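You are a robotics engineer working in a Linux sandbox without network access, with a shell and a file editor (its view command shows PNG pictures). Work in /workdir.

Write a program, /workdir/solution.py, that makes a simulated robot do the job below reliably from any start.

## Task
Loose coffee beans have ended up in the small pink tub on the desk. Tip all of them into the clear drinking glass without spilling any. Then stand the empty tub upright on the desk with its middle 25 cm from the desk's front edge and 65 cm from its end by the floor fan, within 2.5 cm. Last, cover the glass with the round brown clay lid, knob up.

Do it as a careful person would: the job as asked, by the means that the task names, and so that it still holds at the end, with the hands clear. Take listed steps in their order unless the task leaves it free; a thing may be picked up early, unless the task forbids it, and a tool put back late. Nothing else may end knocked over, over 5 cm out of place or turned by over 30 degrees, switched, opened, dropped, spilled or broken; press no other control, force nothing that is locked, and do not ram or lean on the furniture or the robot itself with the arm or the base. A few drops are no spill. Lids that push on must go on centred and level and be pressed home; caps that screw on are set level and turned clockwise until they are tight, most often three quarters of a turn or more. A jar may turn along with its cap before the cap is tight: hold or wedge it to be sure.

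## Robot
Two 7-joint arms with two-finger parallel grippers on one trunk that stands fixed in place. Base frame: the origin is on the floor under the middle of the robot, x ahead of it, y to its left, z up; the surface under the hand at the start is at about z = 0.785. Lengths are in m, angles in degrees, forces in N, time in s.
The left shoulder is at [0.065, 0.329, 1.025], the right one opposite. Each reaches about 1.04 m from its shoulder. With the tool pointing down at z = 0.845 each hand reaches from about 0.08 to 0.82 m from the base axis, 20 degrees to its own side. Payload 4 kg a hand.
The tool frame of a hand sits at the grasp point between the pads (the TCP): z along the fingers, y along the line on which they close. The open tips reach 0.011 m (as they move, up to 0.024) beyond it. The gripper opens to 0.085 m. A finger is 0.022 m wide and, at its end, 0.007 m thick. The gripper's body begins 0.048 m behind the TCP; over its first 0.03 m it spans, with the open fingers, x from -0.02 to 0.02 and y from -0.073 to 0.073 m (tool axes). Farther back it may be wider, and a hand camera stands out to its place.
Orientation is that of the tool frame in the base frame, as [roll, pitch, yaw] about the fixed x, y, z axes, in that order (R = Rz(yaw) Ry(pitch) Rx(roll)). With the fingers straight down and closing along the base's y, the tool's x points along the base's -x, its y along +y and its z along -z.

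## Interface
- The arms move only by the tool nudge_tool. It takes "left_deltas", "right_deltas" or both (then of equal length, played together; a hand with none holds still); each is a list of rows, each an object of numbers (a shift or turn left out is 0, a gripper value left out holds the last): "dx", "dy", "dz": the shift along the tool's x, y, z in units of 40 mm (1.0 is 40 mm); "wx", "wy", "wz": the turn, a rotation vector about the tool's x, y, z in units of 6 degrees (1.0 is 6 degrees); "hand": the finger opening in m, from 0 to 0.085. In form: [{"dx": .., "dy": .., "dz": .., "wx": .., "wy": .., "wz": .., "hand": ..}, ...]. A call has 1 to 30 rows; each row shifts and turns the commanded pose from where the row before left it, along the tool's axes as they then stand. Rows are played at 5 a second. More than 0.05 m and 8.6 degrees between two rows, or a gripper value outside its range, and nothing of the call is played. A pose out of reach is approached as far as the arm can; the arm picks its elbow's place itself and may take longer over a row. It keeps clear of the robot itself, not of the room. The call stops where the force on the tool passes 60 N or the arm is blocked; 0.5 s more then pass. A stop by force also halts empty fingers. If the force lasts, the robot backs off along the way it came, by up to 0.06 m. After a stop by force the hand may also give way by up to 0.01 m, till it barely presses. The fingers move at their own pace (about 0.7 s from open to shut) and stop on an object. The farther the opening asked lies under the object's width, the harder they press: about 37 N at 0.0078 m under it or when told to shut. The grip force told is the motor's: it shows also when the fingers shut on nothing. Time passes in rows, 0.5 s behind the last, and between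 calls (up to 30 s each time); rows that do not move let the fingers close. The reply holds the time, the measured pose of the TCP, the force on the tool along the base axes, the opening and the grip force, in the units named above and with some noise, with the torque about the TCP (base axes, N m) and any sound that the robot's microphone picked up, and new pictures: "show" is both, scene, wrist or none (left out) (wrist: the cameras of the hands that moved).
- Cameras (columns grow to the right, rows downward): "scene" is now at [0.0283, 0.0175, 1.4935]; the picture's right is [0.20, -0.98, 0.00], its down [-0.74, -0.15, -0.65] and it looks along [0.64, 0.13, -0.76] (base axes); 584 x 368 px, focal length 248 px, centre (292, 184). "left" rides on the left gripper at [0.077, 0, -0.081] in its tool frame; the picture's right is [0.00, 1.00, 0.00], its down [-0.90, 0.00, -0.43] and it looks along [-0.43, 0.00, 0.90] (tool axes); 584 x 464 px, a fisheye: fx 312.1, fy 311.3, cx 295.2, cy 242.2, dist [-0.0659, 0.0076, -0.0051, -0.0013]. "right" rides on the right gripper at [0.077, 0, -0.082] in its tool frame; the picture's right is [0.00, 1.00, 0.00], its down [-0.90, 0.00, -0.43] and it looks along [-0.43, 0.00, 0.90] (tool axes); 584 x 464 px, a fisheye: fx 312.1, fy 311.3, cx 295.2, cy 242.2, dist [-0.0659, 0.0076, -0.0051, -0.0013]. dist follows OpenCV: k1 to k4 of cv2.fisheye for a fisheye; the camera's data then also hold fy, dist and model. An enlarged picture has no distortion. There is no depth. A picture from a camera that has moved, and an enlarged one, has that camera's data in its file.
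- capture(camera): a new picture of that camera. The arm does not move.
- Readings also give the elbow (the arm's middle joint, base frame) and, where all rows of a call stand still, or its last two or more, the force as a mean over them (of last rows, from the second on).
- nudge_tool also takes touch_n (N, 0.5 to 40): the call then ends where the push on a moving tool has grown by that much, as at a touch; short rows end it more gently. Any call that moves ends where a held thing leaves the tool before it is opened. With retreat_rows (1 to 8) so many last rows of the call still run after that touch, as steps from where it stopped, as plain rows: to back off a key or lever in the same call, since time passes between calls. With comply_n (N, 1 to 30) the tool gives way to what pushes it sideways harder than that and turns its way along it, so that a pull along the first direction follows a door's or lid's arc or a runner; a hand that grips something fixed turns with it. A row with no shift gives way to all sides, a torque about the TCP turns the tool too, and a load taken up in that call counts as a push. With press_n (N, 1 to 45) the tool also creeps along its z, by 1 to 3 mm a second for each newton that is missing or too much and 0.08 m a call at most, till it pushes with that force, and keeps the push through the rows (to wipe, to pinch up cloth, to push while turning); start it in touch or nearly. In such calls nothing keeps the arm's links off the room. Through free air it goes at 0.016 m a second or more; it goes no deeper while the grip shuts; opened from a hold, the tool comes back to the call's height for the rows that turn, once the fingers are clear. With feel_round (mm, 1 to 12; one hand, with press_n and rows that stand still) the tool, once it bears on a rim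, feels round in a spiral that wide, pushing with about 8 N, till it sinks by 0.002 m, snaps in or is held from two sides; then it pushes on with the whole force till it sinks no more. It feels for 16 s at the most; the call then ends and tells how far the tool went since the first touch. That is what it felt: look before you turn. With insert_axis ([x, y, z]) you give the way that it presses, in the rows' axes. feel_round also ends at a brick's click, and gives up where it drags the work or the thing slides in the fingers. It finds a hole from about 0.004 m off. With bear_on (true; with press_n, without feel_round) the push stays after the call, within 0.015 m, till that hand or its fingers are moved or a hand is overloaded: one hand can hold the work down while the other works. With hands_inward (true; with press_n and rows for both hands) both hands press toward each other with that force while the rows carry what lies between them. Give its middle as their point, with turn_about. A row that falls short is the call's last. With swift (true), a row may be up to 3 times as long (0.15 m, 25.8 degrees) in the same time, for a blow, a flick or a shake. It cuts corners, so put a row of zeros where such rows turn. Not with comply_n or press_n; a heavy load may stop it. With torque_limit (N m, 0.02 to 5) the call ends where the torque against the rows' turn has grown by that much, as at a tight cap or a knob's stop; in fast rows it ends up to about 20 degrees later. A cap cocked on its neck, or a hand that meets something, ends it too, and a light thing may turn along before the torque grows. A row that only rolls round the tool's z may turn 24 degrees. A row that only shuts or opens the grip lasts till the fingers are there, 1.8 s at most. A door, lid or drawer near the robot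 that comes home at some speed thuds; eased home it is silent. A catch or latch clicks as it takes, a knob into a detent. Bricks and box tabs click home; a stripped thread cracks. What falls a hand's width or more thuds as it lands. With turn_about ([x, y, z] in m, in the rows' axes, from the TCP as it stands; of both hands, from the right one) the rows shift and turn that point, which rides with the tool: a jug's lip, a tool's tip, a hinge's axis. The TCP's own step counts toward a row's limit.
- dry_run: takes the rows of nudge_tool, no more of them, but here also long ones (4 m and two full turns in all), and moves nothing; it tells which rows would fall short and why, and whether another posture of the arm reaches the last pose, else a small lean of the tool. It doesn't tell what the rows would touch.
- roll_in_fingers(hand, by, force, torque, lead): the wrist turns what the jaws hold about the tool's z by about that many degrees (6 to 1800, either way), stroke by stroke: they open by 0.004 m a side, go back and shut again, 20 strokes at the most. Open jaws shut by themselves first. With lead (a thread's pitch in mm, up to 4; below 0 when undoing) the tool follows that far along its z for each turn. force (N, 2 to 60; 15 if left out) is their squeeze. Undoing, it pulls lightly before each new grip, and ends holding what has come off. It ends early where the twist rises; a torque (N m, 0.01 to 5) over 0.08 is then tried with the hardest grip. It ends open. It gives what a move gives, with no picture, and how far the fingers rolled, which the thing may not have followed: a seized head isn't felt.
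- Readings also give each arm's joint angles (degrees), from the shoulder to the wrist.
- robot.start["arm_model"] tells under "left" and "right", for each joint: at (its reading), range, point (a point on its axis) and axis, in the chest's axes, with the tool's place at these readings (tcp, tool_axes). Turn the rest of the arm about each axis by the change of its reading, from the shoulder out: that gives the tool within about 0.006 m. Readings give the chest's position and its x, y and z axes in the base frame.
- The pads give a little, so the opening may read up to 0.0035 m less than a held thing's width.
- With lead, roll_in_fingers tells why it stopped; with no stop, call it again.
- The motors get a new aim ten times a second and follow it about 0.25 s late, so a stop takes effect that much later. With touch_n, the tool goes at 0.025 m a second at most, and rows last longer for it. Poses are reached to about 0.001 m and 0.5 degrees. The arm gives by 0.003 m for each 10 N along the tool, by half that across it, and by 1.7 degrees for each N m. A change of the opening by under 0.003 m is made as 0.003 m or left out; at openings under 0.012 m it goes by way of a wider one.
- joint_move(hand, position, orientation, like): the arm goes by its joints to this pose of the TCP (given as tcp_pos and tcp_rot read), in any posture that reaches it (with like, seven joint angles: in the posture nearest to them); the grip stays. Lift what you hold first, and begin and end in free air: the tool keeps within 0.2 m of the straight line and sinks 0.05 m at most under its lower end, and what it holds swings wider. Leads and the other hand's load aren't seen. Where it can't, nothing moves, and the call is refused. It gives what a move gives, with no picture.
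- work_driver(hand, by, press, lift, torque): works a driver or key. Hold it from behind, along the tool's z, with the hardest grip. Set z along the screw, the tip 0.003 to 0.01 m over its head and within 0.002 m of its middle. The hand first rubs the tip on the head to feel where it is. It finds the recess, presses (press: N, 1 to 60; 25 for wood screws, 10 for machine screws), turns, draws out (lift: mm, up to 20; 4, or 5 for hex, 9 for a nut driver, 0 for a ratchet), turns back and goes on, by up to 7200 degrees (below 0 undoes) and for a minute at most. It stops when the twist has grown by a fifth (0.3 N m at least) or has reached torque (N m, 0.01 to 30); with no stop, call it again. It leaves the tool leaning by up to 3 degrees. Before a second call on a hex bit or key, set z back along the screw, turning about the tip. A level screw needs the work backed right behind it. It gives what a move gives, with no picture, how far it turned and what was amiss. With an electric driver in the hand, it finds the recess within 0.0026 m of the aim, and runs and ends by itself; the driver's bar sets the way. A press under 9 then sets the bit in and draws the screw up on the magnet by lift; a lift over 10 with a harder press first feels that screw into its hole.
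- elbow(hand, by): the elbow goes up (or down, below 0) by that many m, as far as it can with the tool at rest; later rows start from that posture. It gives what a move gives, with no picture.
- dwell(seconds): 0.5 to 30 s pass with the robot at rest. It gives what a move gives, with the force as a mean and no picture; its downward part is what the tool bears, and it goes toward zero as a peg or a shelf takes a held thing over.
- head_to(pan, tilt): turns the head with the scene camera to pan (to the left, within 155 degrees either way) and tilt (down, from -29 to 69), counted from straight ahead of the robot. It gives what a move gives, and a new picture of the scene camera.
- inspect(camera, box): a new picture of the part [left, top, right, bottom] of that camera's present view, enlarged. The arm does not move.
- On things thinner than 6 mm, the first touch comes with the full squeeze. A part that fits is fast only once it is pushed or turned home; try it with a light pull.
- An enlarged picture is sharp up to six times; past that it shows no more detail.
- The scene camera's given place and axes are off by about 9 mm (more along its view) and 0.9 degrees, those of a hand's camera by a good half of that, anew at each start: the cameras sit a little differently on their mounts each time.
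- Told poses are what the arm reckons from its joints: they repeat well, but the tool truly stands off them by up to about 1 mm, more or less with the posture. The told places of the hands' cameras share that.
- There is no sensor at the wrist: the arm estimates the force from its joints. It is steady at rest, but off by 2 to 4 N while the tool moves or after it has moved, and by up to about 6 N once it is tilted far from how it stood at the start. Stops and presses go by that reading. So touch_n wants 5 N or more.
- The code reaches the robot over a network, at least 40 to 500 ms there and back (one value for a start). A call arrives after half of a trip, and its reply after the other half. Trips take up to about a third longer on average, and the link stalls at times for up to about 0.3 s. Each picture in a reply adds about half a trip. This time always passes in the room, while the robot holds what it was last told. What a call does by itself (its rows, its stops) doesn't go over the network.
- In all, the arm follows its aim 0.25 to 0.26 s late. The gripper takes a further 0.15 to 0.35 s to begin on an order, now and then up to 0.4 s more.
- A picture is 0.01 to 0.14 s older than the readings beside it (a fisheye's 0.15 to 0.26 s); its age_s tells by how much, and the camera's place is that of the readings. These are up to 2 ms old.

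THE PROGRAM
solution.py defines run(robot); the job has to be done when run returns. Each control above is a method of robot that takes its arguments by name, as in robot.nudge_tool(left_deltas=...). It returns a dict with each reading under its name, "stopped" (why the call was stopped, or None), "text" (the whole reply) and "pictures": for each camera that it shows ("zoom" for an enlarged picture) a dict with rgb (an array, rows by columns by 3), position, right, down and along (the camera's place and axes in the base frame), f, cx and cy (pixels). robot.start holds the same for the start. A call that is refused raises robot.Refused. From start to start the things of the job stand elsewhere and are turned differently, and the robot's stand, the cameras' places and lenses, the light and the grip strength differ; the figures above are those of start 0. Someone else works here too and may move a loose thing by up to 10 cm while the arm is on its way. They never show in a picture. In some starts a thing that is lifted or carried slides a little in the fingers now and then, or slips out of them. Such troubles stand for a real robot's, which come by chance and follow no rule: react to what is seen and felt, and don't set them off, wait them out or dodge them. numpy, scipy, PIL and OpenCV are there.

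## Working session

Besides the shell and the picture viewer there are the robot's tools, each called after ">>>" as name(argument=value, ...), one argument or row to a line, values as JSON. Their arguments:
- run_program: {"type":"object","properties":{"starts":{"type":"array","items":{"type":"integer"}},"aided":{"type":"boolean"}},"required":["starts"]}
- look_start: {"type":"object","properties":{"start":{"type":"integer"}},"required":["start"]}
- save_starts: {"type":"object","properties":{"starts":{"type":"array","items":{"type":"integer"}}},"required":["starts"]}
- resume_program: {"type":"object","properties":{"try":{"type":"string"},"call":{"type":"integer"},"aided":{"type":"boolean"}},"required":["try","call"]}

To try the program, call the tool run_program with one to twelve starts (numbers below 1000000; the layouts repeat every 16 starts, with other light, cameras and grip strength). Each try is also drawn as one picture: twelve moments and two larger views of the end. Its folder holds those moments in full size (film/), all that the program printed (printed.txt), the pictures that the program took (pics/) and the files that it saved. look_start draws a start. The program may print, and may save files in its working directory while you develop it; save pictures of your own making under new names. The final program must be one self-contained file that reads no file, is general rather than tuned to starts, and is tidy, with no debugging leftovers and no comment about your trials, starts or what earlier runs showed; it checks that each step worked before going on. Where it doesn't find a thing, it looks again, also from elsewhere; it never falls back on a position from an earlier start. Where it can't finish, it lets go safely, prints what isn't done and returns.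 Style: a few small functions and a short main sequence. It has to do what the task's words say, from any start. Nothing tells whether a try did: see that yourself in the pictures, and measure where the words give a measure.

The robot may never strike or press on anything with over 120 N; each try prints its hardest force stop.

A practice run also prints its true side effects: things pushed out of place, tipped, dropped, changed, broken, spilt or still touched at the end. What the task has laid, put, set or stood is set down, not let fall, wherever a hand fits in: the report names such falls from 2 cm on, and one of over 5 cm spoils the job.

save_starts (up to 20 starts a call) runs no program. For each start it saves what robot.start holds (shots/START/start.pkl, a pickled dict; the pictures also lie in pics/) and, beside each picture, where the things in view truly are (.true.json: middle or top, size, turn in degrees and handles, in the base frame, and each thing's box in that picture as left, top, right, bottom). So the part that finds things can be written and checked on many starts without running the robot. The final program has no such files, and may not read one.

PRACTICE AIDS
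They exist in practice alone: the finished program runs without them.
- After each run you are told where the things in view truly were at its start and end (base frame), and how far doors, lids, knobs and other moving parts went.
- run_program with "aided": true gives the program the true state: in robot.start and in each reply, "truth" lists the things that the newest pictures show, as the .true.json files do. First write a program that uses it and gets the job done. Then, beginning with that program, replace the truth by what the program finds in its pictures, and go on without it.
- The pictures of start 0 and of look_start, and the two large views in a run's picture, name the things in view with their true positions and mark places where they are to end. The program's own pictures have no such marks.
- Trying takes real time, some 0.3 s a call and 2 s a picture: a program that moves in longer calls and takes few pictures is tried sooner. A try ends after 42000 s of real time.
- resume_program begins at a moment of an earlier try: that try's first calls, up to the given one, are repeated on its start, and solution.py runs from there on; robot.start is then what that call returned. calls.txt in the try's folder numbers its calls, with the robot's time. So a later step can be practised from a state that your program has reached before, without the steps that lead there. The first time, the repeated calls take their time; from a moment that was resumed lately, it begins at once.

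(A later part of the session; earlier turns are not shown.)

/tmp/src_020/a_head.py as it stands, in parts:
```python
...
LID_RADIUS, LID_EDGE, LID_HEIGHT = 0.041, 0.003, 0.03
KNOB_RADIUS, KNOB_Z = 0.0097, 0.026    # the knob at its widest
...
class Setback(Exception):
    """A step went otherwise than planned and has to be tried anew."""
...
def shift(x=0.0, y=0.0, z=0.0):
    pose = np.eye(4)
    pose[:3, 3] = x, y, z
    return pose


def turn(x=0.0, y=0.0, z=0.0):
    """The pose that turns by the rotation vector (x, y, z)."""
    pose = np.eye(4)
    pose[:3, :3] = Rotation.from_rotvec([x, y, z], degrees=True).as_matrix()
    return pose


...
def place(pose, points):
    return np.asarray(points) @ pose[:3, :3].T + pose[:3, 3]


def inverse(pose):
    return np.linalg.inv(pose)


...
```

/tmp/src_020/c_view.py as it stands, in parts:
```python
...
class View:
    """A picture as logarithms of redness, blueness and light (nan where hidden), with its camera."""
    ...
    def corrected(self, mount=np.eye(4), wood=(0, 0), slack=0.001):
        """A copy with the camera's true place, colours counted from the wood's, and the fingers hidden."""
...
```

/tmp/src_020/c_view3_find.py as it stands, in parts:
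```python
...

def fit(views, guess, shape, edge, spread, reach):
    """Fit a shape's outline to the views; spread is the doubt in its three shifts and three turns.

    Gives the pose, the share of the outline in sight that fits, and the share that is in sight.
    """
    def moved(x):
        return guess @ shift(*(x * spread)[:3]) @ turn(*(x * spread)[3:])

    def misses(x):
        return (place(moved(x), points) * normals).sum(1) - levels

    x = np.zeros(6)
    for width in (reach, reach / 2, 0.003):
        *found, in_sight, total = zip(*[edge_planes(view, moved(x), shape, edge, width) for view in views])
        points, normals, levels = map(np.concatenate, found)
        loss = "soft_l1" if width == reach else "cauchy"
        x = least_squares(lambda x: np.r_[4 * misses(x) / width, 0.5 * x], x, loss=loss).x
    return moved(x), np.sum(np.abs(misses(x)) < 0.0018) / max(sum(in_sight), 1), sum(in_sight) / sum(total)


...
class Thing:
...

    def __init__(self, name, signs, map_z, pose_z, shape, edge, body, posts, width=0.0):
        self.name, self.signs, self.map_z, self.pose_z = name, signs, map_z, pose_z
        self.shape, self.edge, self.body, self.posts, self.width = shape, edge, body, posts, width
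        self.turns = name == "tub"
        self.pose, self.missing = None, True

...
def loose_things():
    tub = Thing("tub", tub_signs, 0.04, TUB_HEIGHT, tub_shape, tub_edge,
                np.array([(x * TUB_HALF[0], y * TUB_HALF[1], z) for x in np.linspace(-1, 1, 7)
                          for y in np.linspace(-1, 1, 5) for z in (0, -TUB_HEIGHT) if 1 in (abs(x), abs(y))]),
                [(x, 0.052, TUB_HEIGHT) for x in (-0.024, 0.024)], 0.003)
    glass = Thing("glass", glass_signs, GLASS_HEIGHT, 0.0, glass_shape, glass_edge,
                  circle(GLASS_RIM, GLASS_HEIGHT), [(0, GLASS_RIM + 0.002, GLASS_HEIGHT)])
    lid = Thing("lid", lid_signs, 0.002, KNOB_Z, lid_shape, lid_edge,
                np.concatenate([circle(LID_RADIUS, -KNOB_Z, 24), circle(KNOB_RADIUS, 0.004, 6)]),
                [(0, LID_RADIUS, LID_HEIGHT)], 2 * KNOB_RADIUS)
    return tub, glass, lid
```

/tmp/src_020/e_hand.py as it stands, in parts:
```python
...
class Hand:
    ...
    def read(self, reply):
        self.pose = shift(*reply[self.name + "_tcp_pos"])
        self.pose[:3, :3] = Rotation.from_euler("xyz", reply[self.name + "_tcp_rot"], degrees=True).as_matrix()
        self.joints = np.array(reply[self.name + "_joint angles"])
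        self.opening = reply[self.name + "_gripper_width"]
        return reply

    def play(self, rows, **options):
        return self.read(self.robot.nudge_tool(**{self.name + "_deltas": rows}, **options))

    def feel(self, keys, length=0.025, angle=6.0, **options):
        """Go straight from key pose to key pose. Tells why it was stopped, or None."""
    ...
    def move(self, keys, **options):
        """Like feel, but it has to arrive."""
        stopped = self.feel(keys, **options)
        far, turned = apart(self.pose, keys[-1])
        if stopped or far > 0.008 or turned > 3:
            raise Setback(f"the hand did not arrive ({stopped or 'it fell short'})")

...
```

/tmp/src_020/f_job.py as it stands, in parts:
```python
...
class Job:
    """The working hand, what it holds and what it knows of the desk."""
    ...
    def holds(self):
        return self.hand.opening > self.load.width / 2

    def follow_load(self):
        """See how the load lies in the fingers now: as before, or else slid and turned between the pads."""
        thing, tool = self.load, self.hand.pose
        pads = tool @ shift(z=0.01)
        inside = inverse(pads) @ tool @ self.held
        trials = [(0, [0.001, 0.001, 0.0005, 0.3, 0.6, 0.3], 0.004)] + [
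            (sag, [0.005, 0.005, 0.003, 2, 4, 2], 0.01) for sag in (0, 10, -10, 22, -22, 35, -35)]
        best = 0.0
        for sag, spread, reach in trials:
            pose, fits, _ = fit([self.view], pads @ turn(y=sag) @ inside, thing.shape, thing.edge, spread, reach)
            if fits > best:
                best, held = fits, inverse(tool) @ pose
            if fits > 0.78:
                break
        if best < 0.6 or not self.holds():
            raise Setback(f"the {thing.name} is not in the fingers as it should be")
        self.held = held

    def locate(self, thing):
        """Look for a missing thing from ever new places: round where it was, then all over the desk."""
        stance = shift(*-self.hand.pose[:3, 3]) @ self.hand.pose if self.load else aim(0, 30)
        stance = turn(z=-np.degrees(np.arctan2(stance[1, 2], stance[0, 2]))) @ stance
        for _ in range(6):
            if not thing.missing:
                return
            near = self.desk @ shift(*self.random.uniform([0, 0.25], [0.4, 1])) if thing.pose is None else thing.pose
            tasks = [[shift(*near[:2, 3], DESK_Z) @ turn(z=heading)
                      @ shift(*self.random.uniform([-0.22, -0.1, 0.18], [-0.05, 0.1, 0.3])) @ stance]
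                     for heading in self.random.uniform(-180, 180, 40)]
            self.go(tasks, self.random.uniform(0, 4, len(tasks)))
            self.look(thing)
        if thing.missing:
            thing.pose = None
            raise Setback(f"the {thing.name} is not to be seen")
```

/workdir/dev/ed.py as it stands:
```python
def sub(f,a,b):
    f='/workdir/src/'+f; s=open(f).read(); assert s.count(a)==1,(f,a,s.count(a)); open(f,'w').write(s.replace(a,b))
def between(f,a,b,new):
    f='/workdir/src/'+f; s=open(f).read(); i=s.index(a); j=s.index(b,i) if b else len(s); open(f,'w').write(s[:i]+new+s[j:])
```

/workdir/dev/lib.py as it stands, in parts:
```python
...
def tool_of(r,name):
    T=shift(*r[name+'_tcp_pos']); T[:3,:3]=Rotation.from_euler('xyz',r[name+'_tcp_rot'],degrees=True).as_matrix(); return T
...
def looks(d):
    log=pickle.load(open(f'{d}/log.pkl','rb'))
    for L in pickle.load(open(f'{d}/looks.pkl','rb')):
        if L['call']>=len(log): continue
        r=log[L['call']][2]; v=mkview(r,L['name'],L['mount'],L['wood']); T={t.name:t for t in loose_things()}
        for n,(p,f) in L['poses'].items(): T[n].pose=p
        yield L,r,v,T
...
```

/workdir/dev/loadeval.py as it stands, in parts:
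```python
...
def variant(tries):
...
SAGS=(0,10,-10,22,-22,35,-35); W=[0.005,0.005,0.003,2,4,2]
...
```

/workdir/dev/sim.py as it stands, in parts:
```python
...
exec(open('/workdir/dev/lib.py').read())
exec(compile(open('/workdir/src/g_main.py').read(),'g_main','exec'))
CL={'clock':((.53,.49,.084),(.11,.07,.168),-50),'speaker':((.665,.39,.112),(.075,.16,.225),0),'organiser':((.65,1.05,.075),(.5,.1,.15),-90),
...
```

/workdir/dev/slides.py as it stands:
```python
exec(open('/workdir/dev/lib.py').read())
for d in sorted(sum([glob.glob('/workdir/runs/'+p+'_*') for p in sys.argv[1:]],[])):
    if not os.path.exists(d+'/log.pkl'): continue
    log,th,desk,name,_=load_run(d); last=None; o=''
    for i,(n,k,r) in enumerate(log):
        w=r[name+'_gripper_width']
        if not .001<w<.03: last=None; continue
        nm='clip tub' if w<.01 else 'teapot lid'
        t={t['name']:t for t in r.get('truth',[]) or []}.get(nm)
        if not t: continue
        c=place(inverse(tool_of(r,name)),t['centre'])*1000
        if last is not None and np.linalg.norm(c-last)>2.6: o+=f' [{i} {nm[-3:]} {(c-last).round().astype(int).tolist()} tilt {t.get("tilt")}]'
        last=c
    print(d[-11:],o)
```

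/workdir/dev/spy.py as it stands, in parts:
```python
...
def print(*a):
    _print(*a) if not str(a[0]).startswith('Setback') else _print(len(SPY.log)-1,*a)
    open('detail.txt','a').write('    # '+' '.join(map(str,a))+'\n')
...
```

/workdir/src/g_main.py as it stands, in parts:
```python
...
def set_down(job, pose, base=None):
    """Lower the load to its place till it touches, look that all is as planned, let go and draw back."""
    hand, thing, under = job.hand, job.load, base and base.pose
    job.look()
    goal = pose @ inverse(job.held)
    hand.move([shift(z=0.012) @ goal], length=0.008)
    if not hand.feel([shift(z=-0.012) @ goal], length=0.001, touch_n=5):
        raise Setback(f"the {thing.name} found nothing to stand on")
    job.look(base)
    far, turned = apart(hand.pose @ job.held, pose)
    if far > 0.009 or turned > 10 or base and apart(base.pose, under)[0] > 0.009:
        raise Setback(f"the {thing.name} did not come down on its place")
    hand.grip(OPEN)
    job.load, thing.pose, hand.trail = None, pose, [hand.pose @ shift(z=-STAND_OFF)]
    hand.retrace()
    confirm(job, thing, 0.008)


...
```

```bash
cd /workdir; cat > dev/seq117.py <<'EOF'
exec(open('/workdir/dev/loadeval.py').read().split("if __name__")[0])
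import json
from PIL import Image
def seq117():
    s=pickle.load(open('/workdir/runs/025_start117/start.pkl','rb'))
    L=pickle.load(open('/workdir/runs/023_start117/looks.pkl','rb'))[3]
    v0=View(s['pictures']['left'],tool_of(s,'left'),.003); cam=inverse(v0.tool)@v0.pose
    out=[]
    for n in '029 032 036 039 042 045 047 050 053 059 063 068 073 077 082 087 091 095 098 102 105 108 112 115'.split():
        p=json.load(open(f'/workdir/runs/022_start117/pics/{n}_left.json')); p['rgb']=np.array(Image.open(f'/workdir/runs/022_start117/pics/{n}_left.png').convert('RGB'))
        v=View(p,None,.003); v.tool=v.pose@inverse(cam); w=v.corrected(L['mount'],L['wood']); w.rgb=p['rgb']; out.append((n,w))
    return out,inverse(out[0][1].tool)@shift(.388,.824,.84)@turn(z=45)
def describe(held,held0):
    d=held@inverse(held0); d=shift(z=-.01)@d@shift(z=.01)
    return f'slide {(d[:3,3]*1000).round()} turn {Rotation.from_matrix(d[:3,:3]).as_rotvec(degrees=True).round(1)}'
if __name__=='__main__':
    V,held0=seq117(); held=held0
    f=variant([(0,[.001,.001,.0005,.3,.6,.3],.004,.78)]+[(s,W,.01,.78) for s in SAGS])
    for n,v in V[1:]:
        held,best=f(v,T['tub'],held); P=v.tool@held
        print(n,round(best,2),describe(held,held0),'mid',place(P,[0,0,-.0275]).round(3),'tilt',round(np.degrees(np.arccos(min(P[2,2],1)))))
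EOF
python3 dev/seq117.py fresh; python3 dev/slides.py 016 017 018 019 023
```

```text
032 1.0 slide [-1. -1. -0.] turn [-0.5 -0.1  0.2] mid [0.388 0.824 0.841] tilt 0
036 1.0 slide [-4. -0.  5.] turn [-0.4  0.5  0.3] mid [0.074 0.524 0.943] tilt 1
039 1.0 slide [-4. -1.  7.] turn [-0.8  2.7  0.3] mid [0.243 0.589 0.988] tilt 42
042 1.0 slide [-4. -1.  7.] turn [-1.1  4.9  0.1] mid [0.25  0.65  0.994] tilt 67
045 1.0 slide [-4. -0.  7.] turn [-0.7  4.7  0.3] mid [0.231 0.672 0.99 ] tilt 83
047 1.0 slide [-4. -1.  7.] turn [-1.3  4.7  0.2] mid [0.213 0.676 0.986] tilt 99
050 1.0 slide [-5. -1.  7.] turn [-1.3  4.8  0.1] mid [0.19  0.674 0.986] tilt 114
053 1.0 slide [-4. -1.  7.] turn [-1.6  4.7 -0.3] mid [0.164 0.672 0.98 ] tilt 134
059 0.98 slide [-6.  0.  6.] turn [-9.   7.1 -2.6] mid [0.432 0.559 0.837] tilt 6
063 0.9 slide [-6.  1.  6.] turn [-9.4  6.9 -2.8] mid [0.433 0.562 0.84 ] tilt 1
068 0.9 slide [-6. -1.  6.] turn [-9.2  7.1 -2.7] mid [0.436 0.561 0.84 ] tilt 1
073 1.0 slide [-8. -5. 11.] turn [-8.9  7.1 -2.8] mid [0.441 0.564 0.836] tilt 1
077 1.0 slide [-8. -6. 11.] turn [-8.7  7.4 -2.8] mid [0.51  0.45  0.837] tilt 1
082 1.0 slide [-8. -5. 12.] turn [-8.7  7.4 -2.9] mid [0.44  0.564 0.836] tilt 1
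087 1.0 slide [-8. -5. 12.] turn [-8.4  7.5 -2.8] mid [0.44  0.564 0.837] tilt 1
091 1.0 slide [-8. -5. 12.] turn [-8.3  7.7 -2.8] mid [0.418 0.542 0.835] tilt 1
095 1.0 slide [-8. -5. 12.] turn [-8.3  7.7 -2.7] mid [0.419 0.542 0.825] tilt 2
098 1.0 slide [-8. -5. 13.] turn [-8.1  7.7 -2.5] mid [0.44  0.564 0.835] tilt 2
102 1.0 slide [-8. -5. 12.] turn [-7.7  7.8 -2.5] mid [0.44  0.565 0.826] tilt 2
105 1.0 slide [-8. -4. 12.] turn [-7.6  7.7 -2.4] mid [0.437 0.563 0.836] tilt 2
108 1.0 slide [-8. -4. 12.] turn [-7.2  7.8 -2.3] mid [0.432 0.561 0.826] tilt 2
112 1.0 slide [-10.  -4.  18.] turn [-7.1  7.3 -2.1] mid [0.504 0.447 0.836] tilt 2
115 1.0 slide [-11.  -3.  19.] turn [-7.2  7.3 -2. ] mid [0.501 0.447 0.821] tilt 1
016_start32 
016_start33 
016_start34 
016_start35  [24 tub [2, 0, 3] tilt 73] [32 tub [1, 0, 11] tilt 25] [34 tub [-2, 0, 5] tilt 4]
016_start36 
016_start37 
016_start38  [20 tub [-3, -3, 0] tilt 1] [22 tub [-3, 0, 0] tilt 51] [32 tub [6, -5, 8] tilt 39] [33 tub [-2, 1, 5] tilt 10] [34 tub [-12, -1, 8] tilt 5]
016_start39 
016_start40 
016_start41  [24 tub [-4, 0, 5] tilt 5] [31 tub [3, 1, 2] tilt 92] [37 tub [4, 1, 1] tilt 39] [39 tub [-2, 0, 2] tilt 4]
016_start42 
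016_start43  [20 tub [-1, -1, 3] tilt 2] [24 tub [-2, 0, 3] tilt 3] [26 tub [-2, 0, 3] tilt 2] [39 tub [1, 1, 5] tilt 4]
017_start33 
017_start34 
017_start39  [35 tub [-3, -1, 2] tilt 4] [47 tub [2, 0, 2] tilt 134] [51 tub [-4, 2, 1] tilt 1]
017_start43  [22 tub [-5, 0, 10] tilt 10] [36 tub [0, 3, 1] tilt 41] [38 tub [-2, 1, 5] tilt 5]
017_start44  [37 tub [-2, 0, 2] tilt 4] [38 tub [-5, -1, 3] tilt 3]
017_start45  [20 tub [-6, 4, 6] tilt 10] [21 tub [5, -3, -4] tilt 2] [22 tub [-5, -1, 6] tilt 6] [36 tub [1, 0, 3] tilt 43] [37 tub [-2, 0, 3] tilt 13] [41 tub [0, -1, -3] tilt 0]
017_start46 
017_start47 
017_start48  [29 tub [3, 1, 3] tilt 84]
017_start49 
017_start50  [24 tub [0, 0, 3] tilt 42] [36 tub [2, -1, 2] tilt 53] [37 tub [-6, 1, 7] tilt 16]
017_start51  [24 tub [-1, -1, 4] tilt 44] [30 tub [3, 0, 2] tilt 98]
018_start33 
018_start47 
018_start52  [24 tub [-2, 1, 3] tilt 2] [38 tub [5, 0, 1] tilt 38] [39 tub [-2, 0, 5] tilt 7]
018_start53  [26 tub [-2, 0, 4] tilt 42] [40 tub [-2, -1, 3] tilt 2]
018_start54 
018_start55 
018_start56 
018_start57 
018_start58 
018_start59  [24 tub [0, 0, 3] tilt 3] [40 tub [-2, 0, 3] tilt 2]
018_start60  [26 tub [-2, 1, 2] tilt 43] [39 tub [-3, -1, 4] tilt 8]
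018_start61 
019_start64 
019_start65  [22 tub [-2, 0, 4] tilt 3] [24 tub [0, 0, 3] tilt 1] [39 tub [-1, 0, 4] tilt 3] [40 tub [-3, 1, 4] tilt 3]
019_start66  [38 tub [6, 0, 3] tilt 39] [39 tub [-4, 0, 3] tilt 5]
019_start69 
23_start117  [28 tub [3, 0, 9] tilt 65] [38 tub [1, 0, 3] tilt 50] [39 tub [0, 0, 3] tilt 11] [40 tub [-3, 1, 7] tilt 1] [57 lid [0, -3, -1] tilt 11]
```

```bash
cd /workdir; cp /tmp/solution_021.py solution.py; grep -E "lid\*|tub\*" runs/023_start117/detail.txt
python3 - <<'EOF'
import sys; sys.path.insert(0,'/workdir/dev')
from ed import *
sub('/workdir/src/c_view3_find.py','''def fit(views, guess, shape, edge, spread, reach):
    """Fit a shape's outline to the views; spread is the doubt in its three shifts and three turns.

    Gives the pose, the share of the outline in sight that fits, and the share that is in sight.
    """
    def moved(x):
        return guess @ shift(*(x * spread)[:3]) @ turn(*(x * spread)[3:])
''','''def fit(views, guess, shape, edge, spread, reach, pivot=np.eye(4)):
    """Fit a shape's outline to the views; spread is the doubt in three shifts and three turns of its pivot.

    Gives the pose, the share of the outline in sight that fits, and the share that is in sight.
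    """
    def moved(x):
        return guess @ pivot @ shift(*(x * spread)[:3]) @ turn(*(x * spread)[3:]) @ inverse(pivot)
''') if False else None
print(open('/workdir/dev/ed.py').read())
EOF
```

```text
 23 t80 take BEANS: tub*e[0,1,0] tilt 0/0 w3
 25 t87 confirm/tip_beans BEANS: tub*e[-1,1,0] tilt 1/1 w3 glasse[0,1,0]
 27 t95 confirm/pour BEANS: tub*e[-1,0,0] tilt 45/44 w3 glasse[0,1,0]
 29 t102 confirm/pour BEANS: tub*e[0,1,0] tilt 65/65 w3 glasse[-1,1,0]
 31 t109 pour BEANS: tub*e[-2,2,0] tilt 85/85 w3
 33 t115 pour BEANS: tub*e[-1,1,0] tilt 100/100 w3
 35 t120 pour BEANS: tub*e[-2,1,0] tilt 115/115 w3
 37 t126 pour: tub*e[-1,1,0] tilt 136/135 w3
 41 t147 set_down: tub*e[-1,1,3] tilt 1/1 w3
 44 t153 set_down: tub*e[-1,1,3] tilt 0/2 w3
 56 t184 take: lid*e[0,1,1] tilt 0/0 w20
 58 t192 confirm/cover_glass: glasse[0,1,0] lid*e[2,3,0] tilt 1/10 w19
 60 t195 set_down: lid*e[2,3,0] tilt 0/10 w19
 63 t201 set_down: lid*e[2,3,1] tilt 0/10 w19
def sub(f,a,b):
    f='/workdir/src/'+f; s=open(f).read(); assert s.count(a)==1,(f,a,s.count(a)); open(f,'w').write(s.replace(a,b))
def between(f,a,b,new):
    f='/workdir/src/'+f; s=open(f).read(); i=s.index(a); j=s.index(b,i) if b else len(s); open(f,'w').write(s[:i]+new+s[j:])
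```

```bash
cd /workdir; python3 - <<'EOF'
import sys; sys.path.insert(0,'/workdir/dev')
from ed import *
sub('c_view3_find.py','''def fit(views, guess, shape, edge, spread, reach):
    """Fit a shape's outline to the views; spread is the doubt in its three shifts and three turns.
''','''def fit(views, guess, shape, edge, spread, reach, pivot=np.eye(4)):
    """Fit a shape's outline to the views; spread is the doubt in three shifts and three turns of its pivot.
''')
sub('c_view3_find.py','''        return guess @ shift(*(x * spread)[:3]) @ turn(*(x * spread)[3:])
''','''        return guess @ pivot @ shift(*(x * spread)[:3]) @ turn(*(x * spread)[3:]) @ inverse(pivot)
''')
EOF
cat > dev/load2.py <<'EOF'
exec(open('/workdir/dev/seq117.py').read().split("if __name__=='__main__':\n    V,")[0])
def planar(spread,starts,enough=.9,reach=.01,narrow=None):
    def f(v,thing,held):
        tool=v.tool; pads=tool@shift(z=.01); inside=inverse(pads)@tool@held; best=0; out=held
        trials=([((0,0),narrow,.004)] if narrow else [])+[(s,spread,reach) for s in starts]
        for (drop,sag),sp,re in trials:
            guess=pads@shift(z=drop)@turn(y=sag)@inside
            pose,fits,_=fit([v],guess,thing.shape,thing.edge,sp,re,inverse(guess)@pads)
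            if fits>best: best,out=fits,inverse(tool)@pose
            if fits>enough: break
        return out,best
    return f
def only(name):
    global S
    S=[s for s in S0 if s['name']==name]
S0=S
def run117(f):
    V,held0=seq117(); held=held0
    for n,v in V[1:12]:
        held,best=f(v,T['tub'],held); P=v.tool@held
        if n in('032','053','059','063'): print(n,round(best,2),describe(held,held0),'mid',place(P,[0,0,-.0275]).round(3),'tilt',round(np.degrees(np.arccos(min(P[2,2],1)))))
def ev(f,label,show=4.5,upset=None):
    E=[]; rs=np.random.default_rng(0); t0=time.time()
    for s in S:
        held=s['held']
        for call,dct,t in s['looks']:
            v=View.__new__(View); v.__dict__.update(dct); v.colour=v.colour.astype(np.float32)
            if v.opening<.001: break
            if upset: held=upset(rs,v,held)
            held,best=f(v,T[s['name']],held); P=v.tool@held
            if not t: continue
            e=(place(P,[0,0,MID[s['name']]])-t['centre'])*1000; tl=np.degrees(np.arccos(min(P[2,2],1)))-t.get('tilt',0)
            E.append((np.linalg.norm(e),abs(tl),best))
            if np.linalg.norm(e)>show or abs(tl)>show or best<.75: print('   ',s['d'],call,s['name'],e.round(),round(tl,1),t.get('tilt'),round(best,2))
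    e=np.array(E); print(label,len(e),'mm',np.percentile(e[:,0],[50,90,99,100]).round(1),'deg',np.percentile(e[:,1],[50,90,99,100]).round(1),'fit',np.percentile(e[:,2],[0,5,50]).round(2),f'{time.time()-t0:.0f}s',flush=True)
OLD=variant([(0,[.001,.001,.0005,.3,.6,.3],.004,.78)]+[(s,W,.01,.78) for s in SAGS])
ST=[(0,s) for s in SAGS]
if __name__=='__main__':
    only('tub')
    ev(OLD,'old')
    for label,f in (('planar',planar([.005,0,.005,0,4,0],ST)),('planar+y',planar([.005,.001,.005,0,4,0],ST))):
        ev(f,label); run117(f)
EOF
python3 dev/load2.py
```

```text
    016_start32 19 tub [-4. -2.  1.] 0.4 0 1.0
    016_start32 23 tub [-4. -1.  2.] -0.1 50 1.0
    016_start32 35 tub [-3. -3.  2.] 0.2 2 1.0
    016_start38 19 tub [-4. -3.  2.] 0.1 0 1.0
    016_start38 21 tub [-5. -4.  4.] -0.6 1 1.0
    016_start38 23 tub [-8.  1. -0.] -1.5 51 1.0
    016_start38 25 tub [-6.  3. -2.] -0.8 76 1.0
    016_start38 27 tub [-4.  4. -3.] 0.3 95 1.0
    016_start38 29 tub [-3.  2. -4.] -0.6 115 0.98
    016_start38 35 tub [-7. -0.  4.] -2.9 5 1.0
    016_start43 19 tub [-3.  2. -5.] 0.6 0 1.0
    016_start43 21 tub [-0.  3. -8.] 0.8 2 1.0
    016_start43 23 tub [-2.  4. -6.] 0.7 2 1.0
    016_start43 25 tub [-1.  4. -5.] -0.4 3 1.0
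    016_start43 27 tub [-1.  3. -7.] 0.9 2 1.0
    016_start43 29 tub [-6. -3. -3.] -1.1 51 1.0
    016_start43 31 tub [-3. -4.  1.] 0.2 76 1.0
    016_start43 33 tub [-2. -5.  3.] 0.1 94 1.0
    016_start43 35 tub [-1. -4.  6.] 0.6 115 1.0
    016_start43 37 tub [-2. -2.  7.] -0.1 135 0.91
    016_start43 41 tub [-1.  5. -6.] -0.4 4 1.0
    016_start43 46 tub [-1.  4. -5.] -0.5 1 1.0
    020_start70 41 tub [-3. -4. -3.] 0.4 0 1.0
    020_start70 44 tub [-3. -3. -4.] 0.1 0 0.96
    020_start70 56 tub [-3. -3. -3.] 0.2 0 1.0
    020_start70 91 tub [-2. -4. -2.] -0.7 1 1.0
    020_start70 95 tub [-2. -4. -2.] -0.8 1 1.0
old 425 mm [1.6 3.3 7.7 8.9] deg [0.4 1.1 1.8 2.9] fit [0.91 0.98 1.  ] 6s
    016_start32 19 tub [-5. -2.  2.] 0.5 0 1.0
    016_start32 21 tub [-3.  2.  3.] 0.1 1 1.0
    016_start32 23 tub [-4. -2.  5.] 0.1 50 1.0
    016_start32 29 tub [-4. -2.  2.] -0.6 114 0.96
    016_start32 35 tub [-3. -3.  2.] 0.3 2 1.0
    016_start38 19 tub [-7. -0.  6.] 1.0 0 0.85
    016_start38 21 tub [-5.  1.  8.] -0.2 1 0.83
    016_start38 23 tub [-9.  0.  4.] -0.5 51 1.0
    016_start38 25 tub [-8.  4.  1.] 0.1 76 1.0
    016_start38 27 tub [-6.  6. -1.] 1.0 95 0.94
    016_start38 29 tub [-5.  4. -3.] 0.4 115 1.0
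    016_start38 31 tub [-4.  4. -4.] 0.3 136 0.98
    016_start38 35 tub [-5.  3.  7.] -2.4 5 0.85
    016_start43 19 tub [-3.  2. -5.] 1.3 0 1.0
    016_start43 21 tub [ 1.  2. -9.] 0.9 2 1.0
    016_start43 23 tub [-1.  5. -6.] 0.1 2 1.0
    016_start43 25 tub [-1.  4. -6.] -0.4 3 1.0
    016_start43 27 tub [-0.  3. -8.] 1.2 2 1.0
    016_start43 29 tub [-6. -3. -3.] -0.9 51 1.0
    016_start43 31 tub [-3. -4.  1.] 1.2 76 1.0
    016_start43 33 tub [-2. -5.  3.] 0.7 94 1.0
    016_start43 35 tub [-1. -4.  5.] 1.1 115 1.0
    016_start43 37 tub [-2. -3.  8.] 0.3 135 0.92
    016_start43 41 tub [-1.  5. -6.] -0.1 4 1.0
    016_start43 46 tub [-1.  4. -6.] -0.6 1 1.0
    017_start34 25 tub [ 2. -2. -6.] -0.3 45 0.85
    017_start34 27 tub [ 3. -2. -4.] 0.3 70 0.96
    017_start34 31 tub [ 3. -3. -1.] 0.1 100 1.0
    017_start44 27 tub [ 4. -2. -5.] 0.0 70 1.0
    017_start44 29 tub [ 5. -2. -3.] 0.1 83 1.0
    017_start44 31 tub [ 4. -3. -2.] 0.6 99 1.0
    017_start44 33 tub [ 6. -2. -0.] -0.6 115 1.0
    017_start44 35 tub [ 5. -2.  2.] -0.0 135 1.0
    018_start58 37 tub [ 3. -4.  2.] 0.1 135 0.96
    018_start60 35 tub [ 2.  4. -0.] -0.2 113 1.0
    019_start66 27 tub [ 3. -1. -5.] -0.4 45 1.0
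    019_start66 29 tub [ 4. -0. -4.] 0.1 70 1.0
    019_start66 31 tub [ 4. -1. -3.] 1.1 85 0.98
    019_start66 33 tub [ 6. -1. -2.] -0.5 100 1.0
    019_start66 35 tub [ 6. -1. -0.] 0.2 115 1.0
    019_start66 37 tub [ 5. -1.  1.] 0.7 135 1.0
planar 425 mm [1.8 4.4 9.1 9.7] deg [0.4 1.  1.9 2.6] fit [0.83 0.92 1.  ] 7s
032 1.0 slide [-1. -0.  0.] turn [ 0.  -0.7  0. ] mid [0.387 0.824 0.841] tilt 1
053 1.0 slide [-5. -0.  9.] turn [0.  4.2 0. ] mid [0.164 0.672 0.98 ] tilt 134
059 1.0 slide [-12.  -0.  23.] turn [0.  4.7 0. ] mid [0.436 0.561 0.828] tilt 4
063 1.0 slide [-12.  -0.  25.] turn [ 0.  5. -0.] mid [0.438 0.565 0.831] tilt 10
    016_start32 19 tub [-4. -2.  1.] 0.5 0 1.0
    016_start32 23 tub [-4. -1.  2.] 0.0 50 1.0
    016_start32 35 tub [-3. -3.  2.] 0.3 2 1.0
    016_start38 19 tub [-5. -2.  3.] 1.0 0 1.0
    016_start38 21 tub [-5. -3.  4.] -0.4 1 1.0
    016_start38 23 tub [-8.  0.  1.] -0.6 51 1.0
    016_start38 25 tub [-7.  3. -2.] 0.0 76 1.0
    016_start38 27 tub [-4.  4. -3.] 0.9 95 1.0
    016_start38 29 tub [-4.  2. -4.] 0.2 115 0.98
    016_start38 35 tub [-7. -0.  3.] -2.4 5 1.0
    016_start43 19 tub [-3.  2. -4.] 1.3 0 1.0
    016_start43 21 tub [-0.  3. -8.] 0.8 2 1.0
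    016_start43 23 tub [-2.  4. -6.] 0.1 2 1.0
    016_start43 25 tub [-2.  4. -5.] -0.5 3 0.98
    016_start43 27 tub [-1.  3. -7.] 1.0 2 1.0
    016_start43 29 tub [-6. -3. -2.] -0.8 51 1.0
    016_start43 31 tub [-3. -4.  2.] 1.2 76 1.0
    016_start43 33 tub [-2. -4.  3.] 0.8 94 1.0
    016_start43 35 tub [-1. -3.  6.] 1.0 115 1.0
    016_start43 37 tub [-2. -2.  8.] 0.2 135 0.92
    016_start43 41 tub [-1.  4. -6.] -0.2 4 1.0
    016_start43 46 tub [-1.  4. -5.] -0.3 1 1.0
    017_start45 31 tub [-4. -4. -3.] 0.6 102 1.0
    017_start45 33 tub [-4. -4. -1.] -0.6 116 1.0
    017_start45 39 tub [ 3. -2. -4.] -0.7 8 1.0
    017_start46 35 tub [ 0. -5.  1.] -0.0 135 1.0
    020_start70 41 tub [-3. -4. -3.] 0.9 0 1.0
    020_start70 44 tub [-3. -3. -4.] 0.3 0 0.96
    020_start70 56 tub [-3. -4. -3.] 0.4 0 1.0
    020_start70 87 tub [-3. -4. -3.] -0.3 1 1.0
    020_start70 91 tub [-3. -4. -4.] 0.0 1 1.0
    020_start70 95 tub [-3. -4. -4.] 0.4 1 1.0
    020_start70 99 tub [-2. -3. -3.] -0.3 1 1.0
    020_start70 102 tub [-2. -3. -2.] -0.6 2 0.96
planar+y 425 mm [1.7 3.9 7.7 8.8] deg [0.4 1.  1.8 2.5] fit [0.91 0.98 1.  ] 6s
032 1.0 slide [-1. -1.  1.] turn [-0.  -0.6  0. ] mid [0.388 0.824 0.841] tilt 1
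053 1.0 slide [-5. -1. 10.] turn [0.  4.2 0. ] mid [0.165 0.672 0.98 ] tilt 134
059 1.0 slide [-12.  -0.  24.] turn [0.  4.7 0. ] mid [0.436 0.561 0.827] tilt 4
063 1.0 slide [-12.  -0.  25.] turn [0. 5. 0.] mid [0.438 0.565 0.83 ] tilt 10
```

```bash
cd /workdir; cat > dev/load3.py <<'EOF'
exec(open('/workdir/dev/load2.py').read().split("if __name__=='__main__':\n    only")[0])
S0=[s for s in S0 if not s['d'].startswith('016')]
def upset(rs,v,held):
    down=v.tool[:3,:3].T@[0,0,-1]; down[1]=0
    return shift(*-rs.uniform(0,.022)*down)@shift(z=.01)@turn(y=rs.normal(0,7))@shift(z=-.01)@held
if sys.argv[1]=='tub':
    only('tub')
    P=[.005,.001,.005,0,4,0]
    for label,f in (('old',OLD),('planar+y',planar(P,ST,.78)),('planar+y .9',planar(P,ST,.9)),('narrow+planar+y',planar(P,ST,.78,narrow=P)),('narrow+planar+y .9',planar(P,ST,.9,narrow=P))):
        ev(f,label,99); ev(f,label+' upset',7 if label!='old' and '.9' in label else 99,upset)
else:
    only('lid')
    print([ (s['d'],c,t['tilt']) for s in S for c,_,t in s['looks'] if t and t.get('tilt',0)>1])
    ev(OLD,'old',3)
    for P in ([.005,.001,.005,0,4,0],[.003,0,.003,4,4,4],[.003,.001,.003,4,4,4],[.003,0,0,4,4,4]):
        ev(planar(P,ST,.78,narrow=P),str(P),3)
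EOF
python3 dev/load3.py tub 2>&1 | grep -v " 0\.[0-6][0-9]*$" & python3 dev/load3.py lid > /tmp/lid.txt; wait; cat /tmp/lid.txt
```

```text
old 349 mm [1.4 2.8 4.7 5.9] deg [0.4 1.  1.7 2.2] fit [0.91 0.98 1.  ] 7s
    017_start48 30 tub [-1. -1. -1.] -1.5 84 0.74
    018_start33 35 tub [-12. -21.   1.] -13.4 114 0.71
    018_start47 41 tub [  9. -15.  98.] 59.7 1 0.8
    018_start47 44 tub [ 11. -24. 117.] 53.2 1 0.75
    018_start53 23 tub [-0.  2. 13.] 20.6 0 0.75
    23_start117 41 tub [-5.  9. 45.] 24.3 1 0.73
old upset 349 mm [  1.9  19.5  86.  120.2] deg [ 0.7  7.  80.8 95.1] fit [0.3  0.76 1.  ] 18s
planar+y 349 mm [1.5 3.  5.7 6.7] deg [0.4 0.9 1.6 2.5] fit [0.91 0.98 1.  ] 6s
    018_start47 27 tub [1. 1. 1.] 1.6 45 0.7
planar+y upset 349 mm [ 1.6  3.3 13.6 29.4] deg [ 0.4  1.1  8.4 27.9] fit [0.68 0.9  1.  ] 10s
planar+y .9 349 mm [1.5 3.  5.7 6.7] deg [0.4 0.9 1.6 2.5] fit [0.91 0.98 1.  ] 6s
    017_start46 23 tub [-0. -0. 12.] 16.7 1 0.78
    018_start47 23 tub [-12.  -1.  20.] 6.6 0 0.8
    018_start47 27 tub [1. 1. 1.] 1.6 45 0.7
    018_start53 23 tub [-1.  2.  7.] 10.0 0 0.77
planar+y .9 upset 349 mm [ 1.6  3.3  7.1 27.5] deg [ 0.4  1.1  5.8 27.9] fit [0.68 0.94 1.  ] 10s
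narrow+planar+y 349 mm [1.5 3.  5.9 6.6] deg [0.4 0.9 1.5 2.6] fit [0.92 0.98 1.  ] 6s
    018_start47 27 tub [1. 1. 1.] 1.6 45 0.7
    020_start81 33 tub [0. 2. 2.] 1.4 0 0.74
narrow+planar+y upset 349 mm [ 1.6  3.3 13.5 27.5] deg [ 0.4  1.2  6.9 27.9] fit [0.67 0.86 1.  ] 15s
narrow+planar+y .9 349 mm [1.5 3.  5.9 6.6] deg [0.4 0.9 1.5 2.6] fit [0.92 0.98 1.  ] 7s
    017_start46 23 tub [-0. -0. 12.] 16.7 1 0.78
    018_start47 23 tub [-12.  -1.  20.] 6.6 0 0.8
    018_start47 27 tub [1. 1. 1.] 1.6 45 0.7
    018_start53 23 tub [-1.  2.  7.] 10.0 0 0.77
    020_start81 33 tub [0. 2. 2.] 1.4 0 0.74
    23_start117 25 tub [-3.  1.  3.] 7.1 1 0.88
narrow+planar+y .9 upset 349 mm [ 1.6  3.3  7.1 27.5] deg [ 0.4  1.1  6.9 27.9] fit [0.68 0.94 1.  ] 15s
[('017_start34', 61, 3), ('017_start39', 80, 2), ('017_start43', 56, 13), ('017_start43', 58, 12), ('017_start43', 61, 3), ('017_start44', 64, 2), ('017_start44', 67, 2), ('017_start45', 54, 3), ('017_start45', 56, 2), ('017_start46', 64, 2), ('017_start46', 67, 2), ('017_start47', 76, 2), ('017_start47', 78, 2), ('017_start47', 81, 2), ('017_start48', 65, 5), ('017_start48', 67, 2), ('017_start50', 62, 4), ('017_start50', 64, 2), ('018_start47', 63, 2), ('018_start53', 56, 2), ('018_start53', 58, 4), ('018_start54', 58, 2), ('018_start54', 60, 2), ('018_start54', 63, 2), ('018_start56', 58, 2), ('018_start57', 58, 2), ('018_start59', 58, 8), ('018_start59', 60, 4), ('018_start59', 63, 3), ('018_start60', 60, 6), ('018_start61', 60, 8), ('019_start66', 56, 2), ('019_start66', 58, 2), ('019_start66', 61, 2), ('23_start117', 58, 10), ('23_start117', 60, 10), ('23_start117', 63, 10)]
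    017_start48 65 lid [-1.  0. -1.] -3.1 5 0.92
    018_start56 58 lid [2. 0. 2.] -0.5 2 0.96
    018_start59 60 lid [1. 2. 3.] -2.0 4 0.93
    23_start117 58 lid [ 2.  3. -0.] -9.2 10 0.96
    23_start117 60 lid [ 2.  3. -0.] -9.7 10 0.96
    23_start117 63 lid [2. 3. 1.] -9.7 10 0.96
old 116 mm [1.5 2.6 3.9 4. ] deg [0.4 1.4 9.6 9.7] fit [0.83 0.89 1.  ] 2s
    017_start39 73 lid [-2.  1.  2.] 1.2 0 1.0
    017_start39 75 lid [-2.  2.  1.] -0.3 1 1.0
    017_start45 61 lid [-3.  0.  0.] 5.0 0 0.97
    017_start50 67 lid [0. 0. 1.] 3.4 0 0.93
    018_start53 58 lid [3. 1. 2.] -1.6 4 0.93
    018_start53 60 lid [3. 0. 2.] 7.0 1 0.96
    018_start53 63 lid [3. 1. 0.] 5.7 1 1.0
    018_start55 60 lid [0. 1. 3.] 0.1 1 1.0
    018_start56 58 lid [2. 0. 2.] -0.1 2 0.96
    018_start59 58 lid [1. 2. 2.] -7.5 8 1.0
    018_start59 60 lid [3. 3. 3.] 4.1 4 0.93
    018_start59 63 lid [1. 4. 1.] 5.5 3 1.0
    018_start61 58 lid [-0. -0.  7.] 4.5 1 0.93
    018_start61 60 lid [-0. -0.  7.] -2.6 8 0.89
    018_start61 63 lid [ 0. -1.  2.] 5.0 0 0.93
    23_start117 58 lid [ 2.  3. -0.] -7.8 10 0.96
    23_start117 60 lid [ 2.  4. -0.] -8.3 10 0.92
    23_start117 63 lid [2. 3. 1.] -8.8 10 0.96
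[0.005, 0.001, 0.005, 0, 4, 0] 116 mm [1.6 3.2 6.4 6.8] deg [0.6 3.2 8.2 8.8] fit [0.86 0.89 1.  ] 2s
    017_start34 59 lid [0. 0. 0.] 3.1 0 0.88
    018_start55 60 lid [0. 1. 3.] 0.8 1 1.0
    018_start56 56 lid [ 1. -1.  1.] 3.5 0 1.0
    018_start61 58 lid [-0. -0.  7.] 4.1 1 0.86
    018_start61 60 lid [-1. -0.  7.] -2.5 8 0.93
    018_start61 63 lid [-1. -4.  8.] 2.5 0 0.93
[0.003, 0, 0.003, 4, 4, 4] 116 mm [1.5 2.7 7.1 8.8] deg [0.8 1.9 3.4 4.1] fit [0.86 0.89 1.  ] 2s
    017_start34 59 lid [0. 0. 0.] 3.2 0 0.92
    018_start55 60 lid [1. 1. 3.] -0.8 1 1.0
    018_start56 58 lid [2. 0. 2.] -0.3 2 1.0
    018_start61 58 lid [ 1. -0.  7.] 5.8 1 0.93
    018_start61 60 lid [ 1. -1.  7.] -6.2 8 0.96
    018_start61 63 lid [ 2. -1.  3.] 1.9 0 0.93
[0.003, 0.001, 0.003, 4, 4, 4] 116 mm [1.6 2.7 6.6 7.1] deg [0.8 1.7 5.4 6.2] fit [0.86 0.92 1.  ] 2s
    017_start34 59 lid [ 1.  0. -0.] 4.0 0 0.92
    017_start46 62 lid [ 1. -0. -1.] 3.4 0 0.96
    017_start50 67 lid [-0.  1. -1.] 3.5 0 0.93
    018_start56 56 lid [ 1. -1.  0.] 4.0 0 1.0
    018_start59 60 lid [ 1.  1. -1.] -3.5 4 1.0
    018_start61 56 lid [ 1. -0. -0.] 3.2 0 1.0
    018_start61 60 lid [ 1. -0.  0.] 3.6 8 0.9
    018_start61 63 lid [ 1. -1.  0.] 4.7 0 0.93
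[0.003, 0, 0, 4, 4, 4] 116 mm [1.3 2.1 2.6 2.9] deg [1.6 2.7 4.  4.7] fit [0.86 0.89 1.  ] 3s
```

```bash
cd /workdir; python3 - <<'EOF'
import sys; sys.path.insert(0,'/workdir/dev')
from ed import *
between('f_job.py','    def follow_load(self):','    def locate(self','''    def follow_load(self):
        """See how the load lies in the fingers now: as before, or else slid and turned as the pads allow."""
        thing, pads = self.load, shift(z=0.01)
        trials = [(0, 0, thing.play[0], 0.004)] + [
            (slide, sag, thing.play[-1], 0.01) for sag in (0, 10, -10, 22, -22, 35, -35) for slide in (0, 0.012)]
        best, pivot = 0.0, inverse(self.held) @ pads
        for slide, sag, spread, reach in trials:
            guess = self.hand.pose @ pads @ shift(z=slide) @ turn(y=sag) @ inverse(pivot)
            pose, fits, _ = fit([self.view], guess, thing.shape, thing.edge, spread, reach, pivot)
            if fits > best:
                best, held = fits, inverse(self.hand.pose) @ pose
            if fits > 0.85:
                break
        if best < 0.6 or not self.holds():
            raise Setback(f"the {thing.name} is not in the fingers as it should be")
        self.held = held

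''')
sub('c_view3_find.py','''    def __init__(self, name, signs, map_z, pose_z, shape, edge, body, posts, width=0.0):
        self.name, self.signs, self.map_z, self.pose_z = name, signs, map_z, pose_z
        self.shape, self.edge, self.body, self.posts, self.width = shape, edge, body, posts, width
''','''    def __init__(self, name, signs, map_z, pose_z, shape, edge, body, posts, width=0.0, play=()):
        self.name, self.signs, self.map_z, self.pose_z = name, signs, map_z, pose_z
        self.shape, self.edge, self.body, self.posts = shape, edge, body, posts
        self.width, self.play = width, play      # between the pads: its width, and how it can shift and turn
''')
sub('c_view3_find.py','''for x in (-0.024, 0.024)], 0.003)''','''for x in (-0.024, 0.024)], 0.003, [(0.005, 0.001, 0.005, 0, 4, 0)])''')
sub('c_view3_find.py','''[(0, LID_RADIUS, LID_HEIGHT)], 2 * KNOB_RADIUS)''','''[(0, LID_RADIUS, LID_HEIGHT)], 2 * KNOB_RADIUS, [(0.003, 0, z, 4, 4, 4) for z in (0, 0.003)])''')
sub('g_main.py','''    hand.move([shift(z=0.012) @ goal], length=0.008)
    if not hand.feel([shift(z=-0.012) @ goal], length=0.001, touch_n=5):
''','''    if not (hand.feel([shift(z=0.012) @ goal], length=0.003, touch_n=7)
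            or hand.feel([shift(z=-0.012) @ goal], length=0.001, touch_n=5)):
''')
EOF
cat > dev/load4.py <<'EOF'
exec(open('/workdir/dev/load3.py').read().split("if sys.argv[1]")[0])
import types
def real(v,thing,held):
    j=Job.__new__(Job); j.load,j.held,j.view=thing,held,v; j.hand=types.SimpleNamespace(pose=v.tool,opening=v.opening)
    try: j.follow_load(); return j.held,1.0
    except Setback: return held,0.0
def lidupset(rs,v,held):
    k=shift(*held[:3,3])
    return shift(z=-rs.uniform(0,.008)*(rs.random()<.5))@k@turn(*rs.normal(0,6,3))@inverse(k)@held
def evu(f,label,up):
    E=[]; rs=np.random.default_rng(1)
    for s in S:
        held=s['held']
        for call,dct,t in s['looks']:
            v=View.__new__(View); v.__dict__.update(dct); v.colour=v.colour.astype(np.float32)
            if v.opening<.001: break
            held,_=real(v,T[s['name']],held)
            if not t: continue
            h,best=f(v,T[s['name']],up(rs,v,held)); P=v.tool@h
            E.append((np.linalg.norm(place(P,[0,0,MID[s['name']]])-t['centre'])*1000,abs(np.degrees(np.arccos(min(P[2,2],1)))-t.get('tilt',0)),best))
    e=np.array(E); print(label,len(e),'mm',np.percentile(e[:,0],[50,90,99,100]).round(1),'deg',np.percentile(e[:,1],[50,90,99,100]).round(1),'lost',(e[:,2]<.6).sum(),flush=True)
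only(sys.argv[1]); up=upset if sys.argv[1]=='tub' else lidupset
ev(real,'new',5 if sys.argv[1]=='tub' else 3.5); evu(OLD,'old upset',up); evu(real,'new upset',up)
if sys.argv[1]=='tub': run117(real)
EOF
python3 dev/load4.py tub > /tmp/tub.txt & python3 dev/load4.py lid; wait; cat /tmp/tub.txt
```

```text
    017_start34 59 lid [ 1.  0. -0.] 4.0 0 1.0
    018_start56 56 lid [ 1. -1.  0.] 4.0 0 1.0
    018_start59 60 lid [ 1.  1. -1.] -3.5 4 1.0
    018_start61 60 lid [ 1. -0.  0.] 3.6 8 1.0
    018_start61 63 lid [ 1. -1.  0.] 4.7 0 1.0
new 116 mm [1.3 2.1 2.6 2.9] deg [1.6 2.7 4.  4.7] fit [1. 1. 1.] 3s
old upset 116 mm [ 2.2  4.4 10.3 12.1] deg [ 2.7 10.3 18.2 26.6] lost 0
new upset 116 mm [2.1 6.9 8.8 9.8] deg [ 1.8  5.5 16.7 19.6] lost 0
    017_start45 31 tub [-4. -4. -3.] 0.6 102 1.0
    017_start45 33 tub [-4. -4. -1.] -0.5 116 1.0
    017_start45 39 tub [ 3. -2. -4.] -0.7 8 1.0
    020_start70 41 tub [-3. -4. -3.] 1.0 0 1.0
    020_start70 44 tub [-3. -3. -3.] 0.3 0 1.0
    020_start70 56 tub [-3. -4. -3.] 0.3 0 1.0
    020_start70 87 tub [-3. -4. -3.] -0.2 1 1.0
    020_start70 91 tub [-3. -4. -4.] 0.0 1 1.0
    020_start70 95 tub [-3. -4. -4.] 0.6 1 1.0
    020_start70 99 tub [-2. -4. -3.] -0.4 1 1.0
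new 349 mm [1.5 3.  5.9 6.6] deg [0.4 0.9 1.5 2.6] fit [1. 1. 1.] 7s
old upset 349 mm [  1.8   3.9  22.7 111. ] deg [ 0.6  1.6 15.3 53.7] lost 0
new upset 349 mm [ 1.6  3.2  6.3 19.3] deg [0.4 1.  1.7 9.6] lost 0
032 1.0 slide [-1. -1.  1.] turn [ 0.  -0.5 -0. ] mid [0.388 0.824 0.841] tilt 1
053 1.0 slide [-5. -1. 10.] turn [-0.   4.1  0. ] mid [0.165 0.672 0.98 ] tilt 134
059 1.0 slide [-12.  -0.  24.] turn [-0.   4.7  0. ] mid [0.436 0.561 0.827] tilt 4
063 1.0 slide [-12.  -0.  25.] turn [-0.   4.9  0. ] mid [0.438 0.565 0.83 ] tilt 10
```

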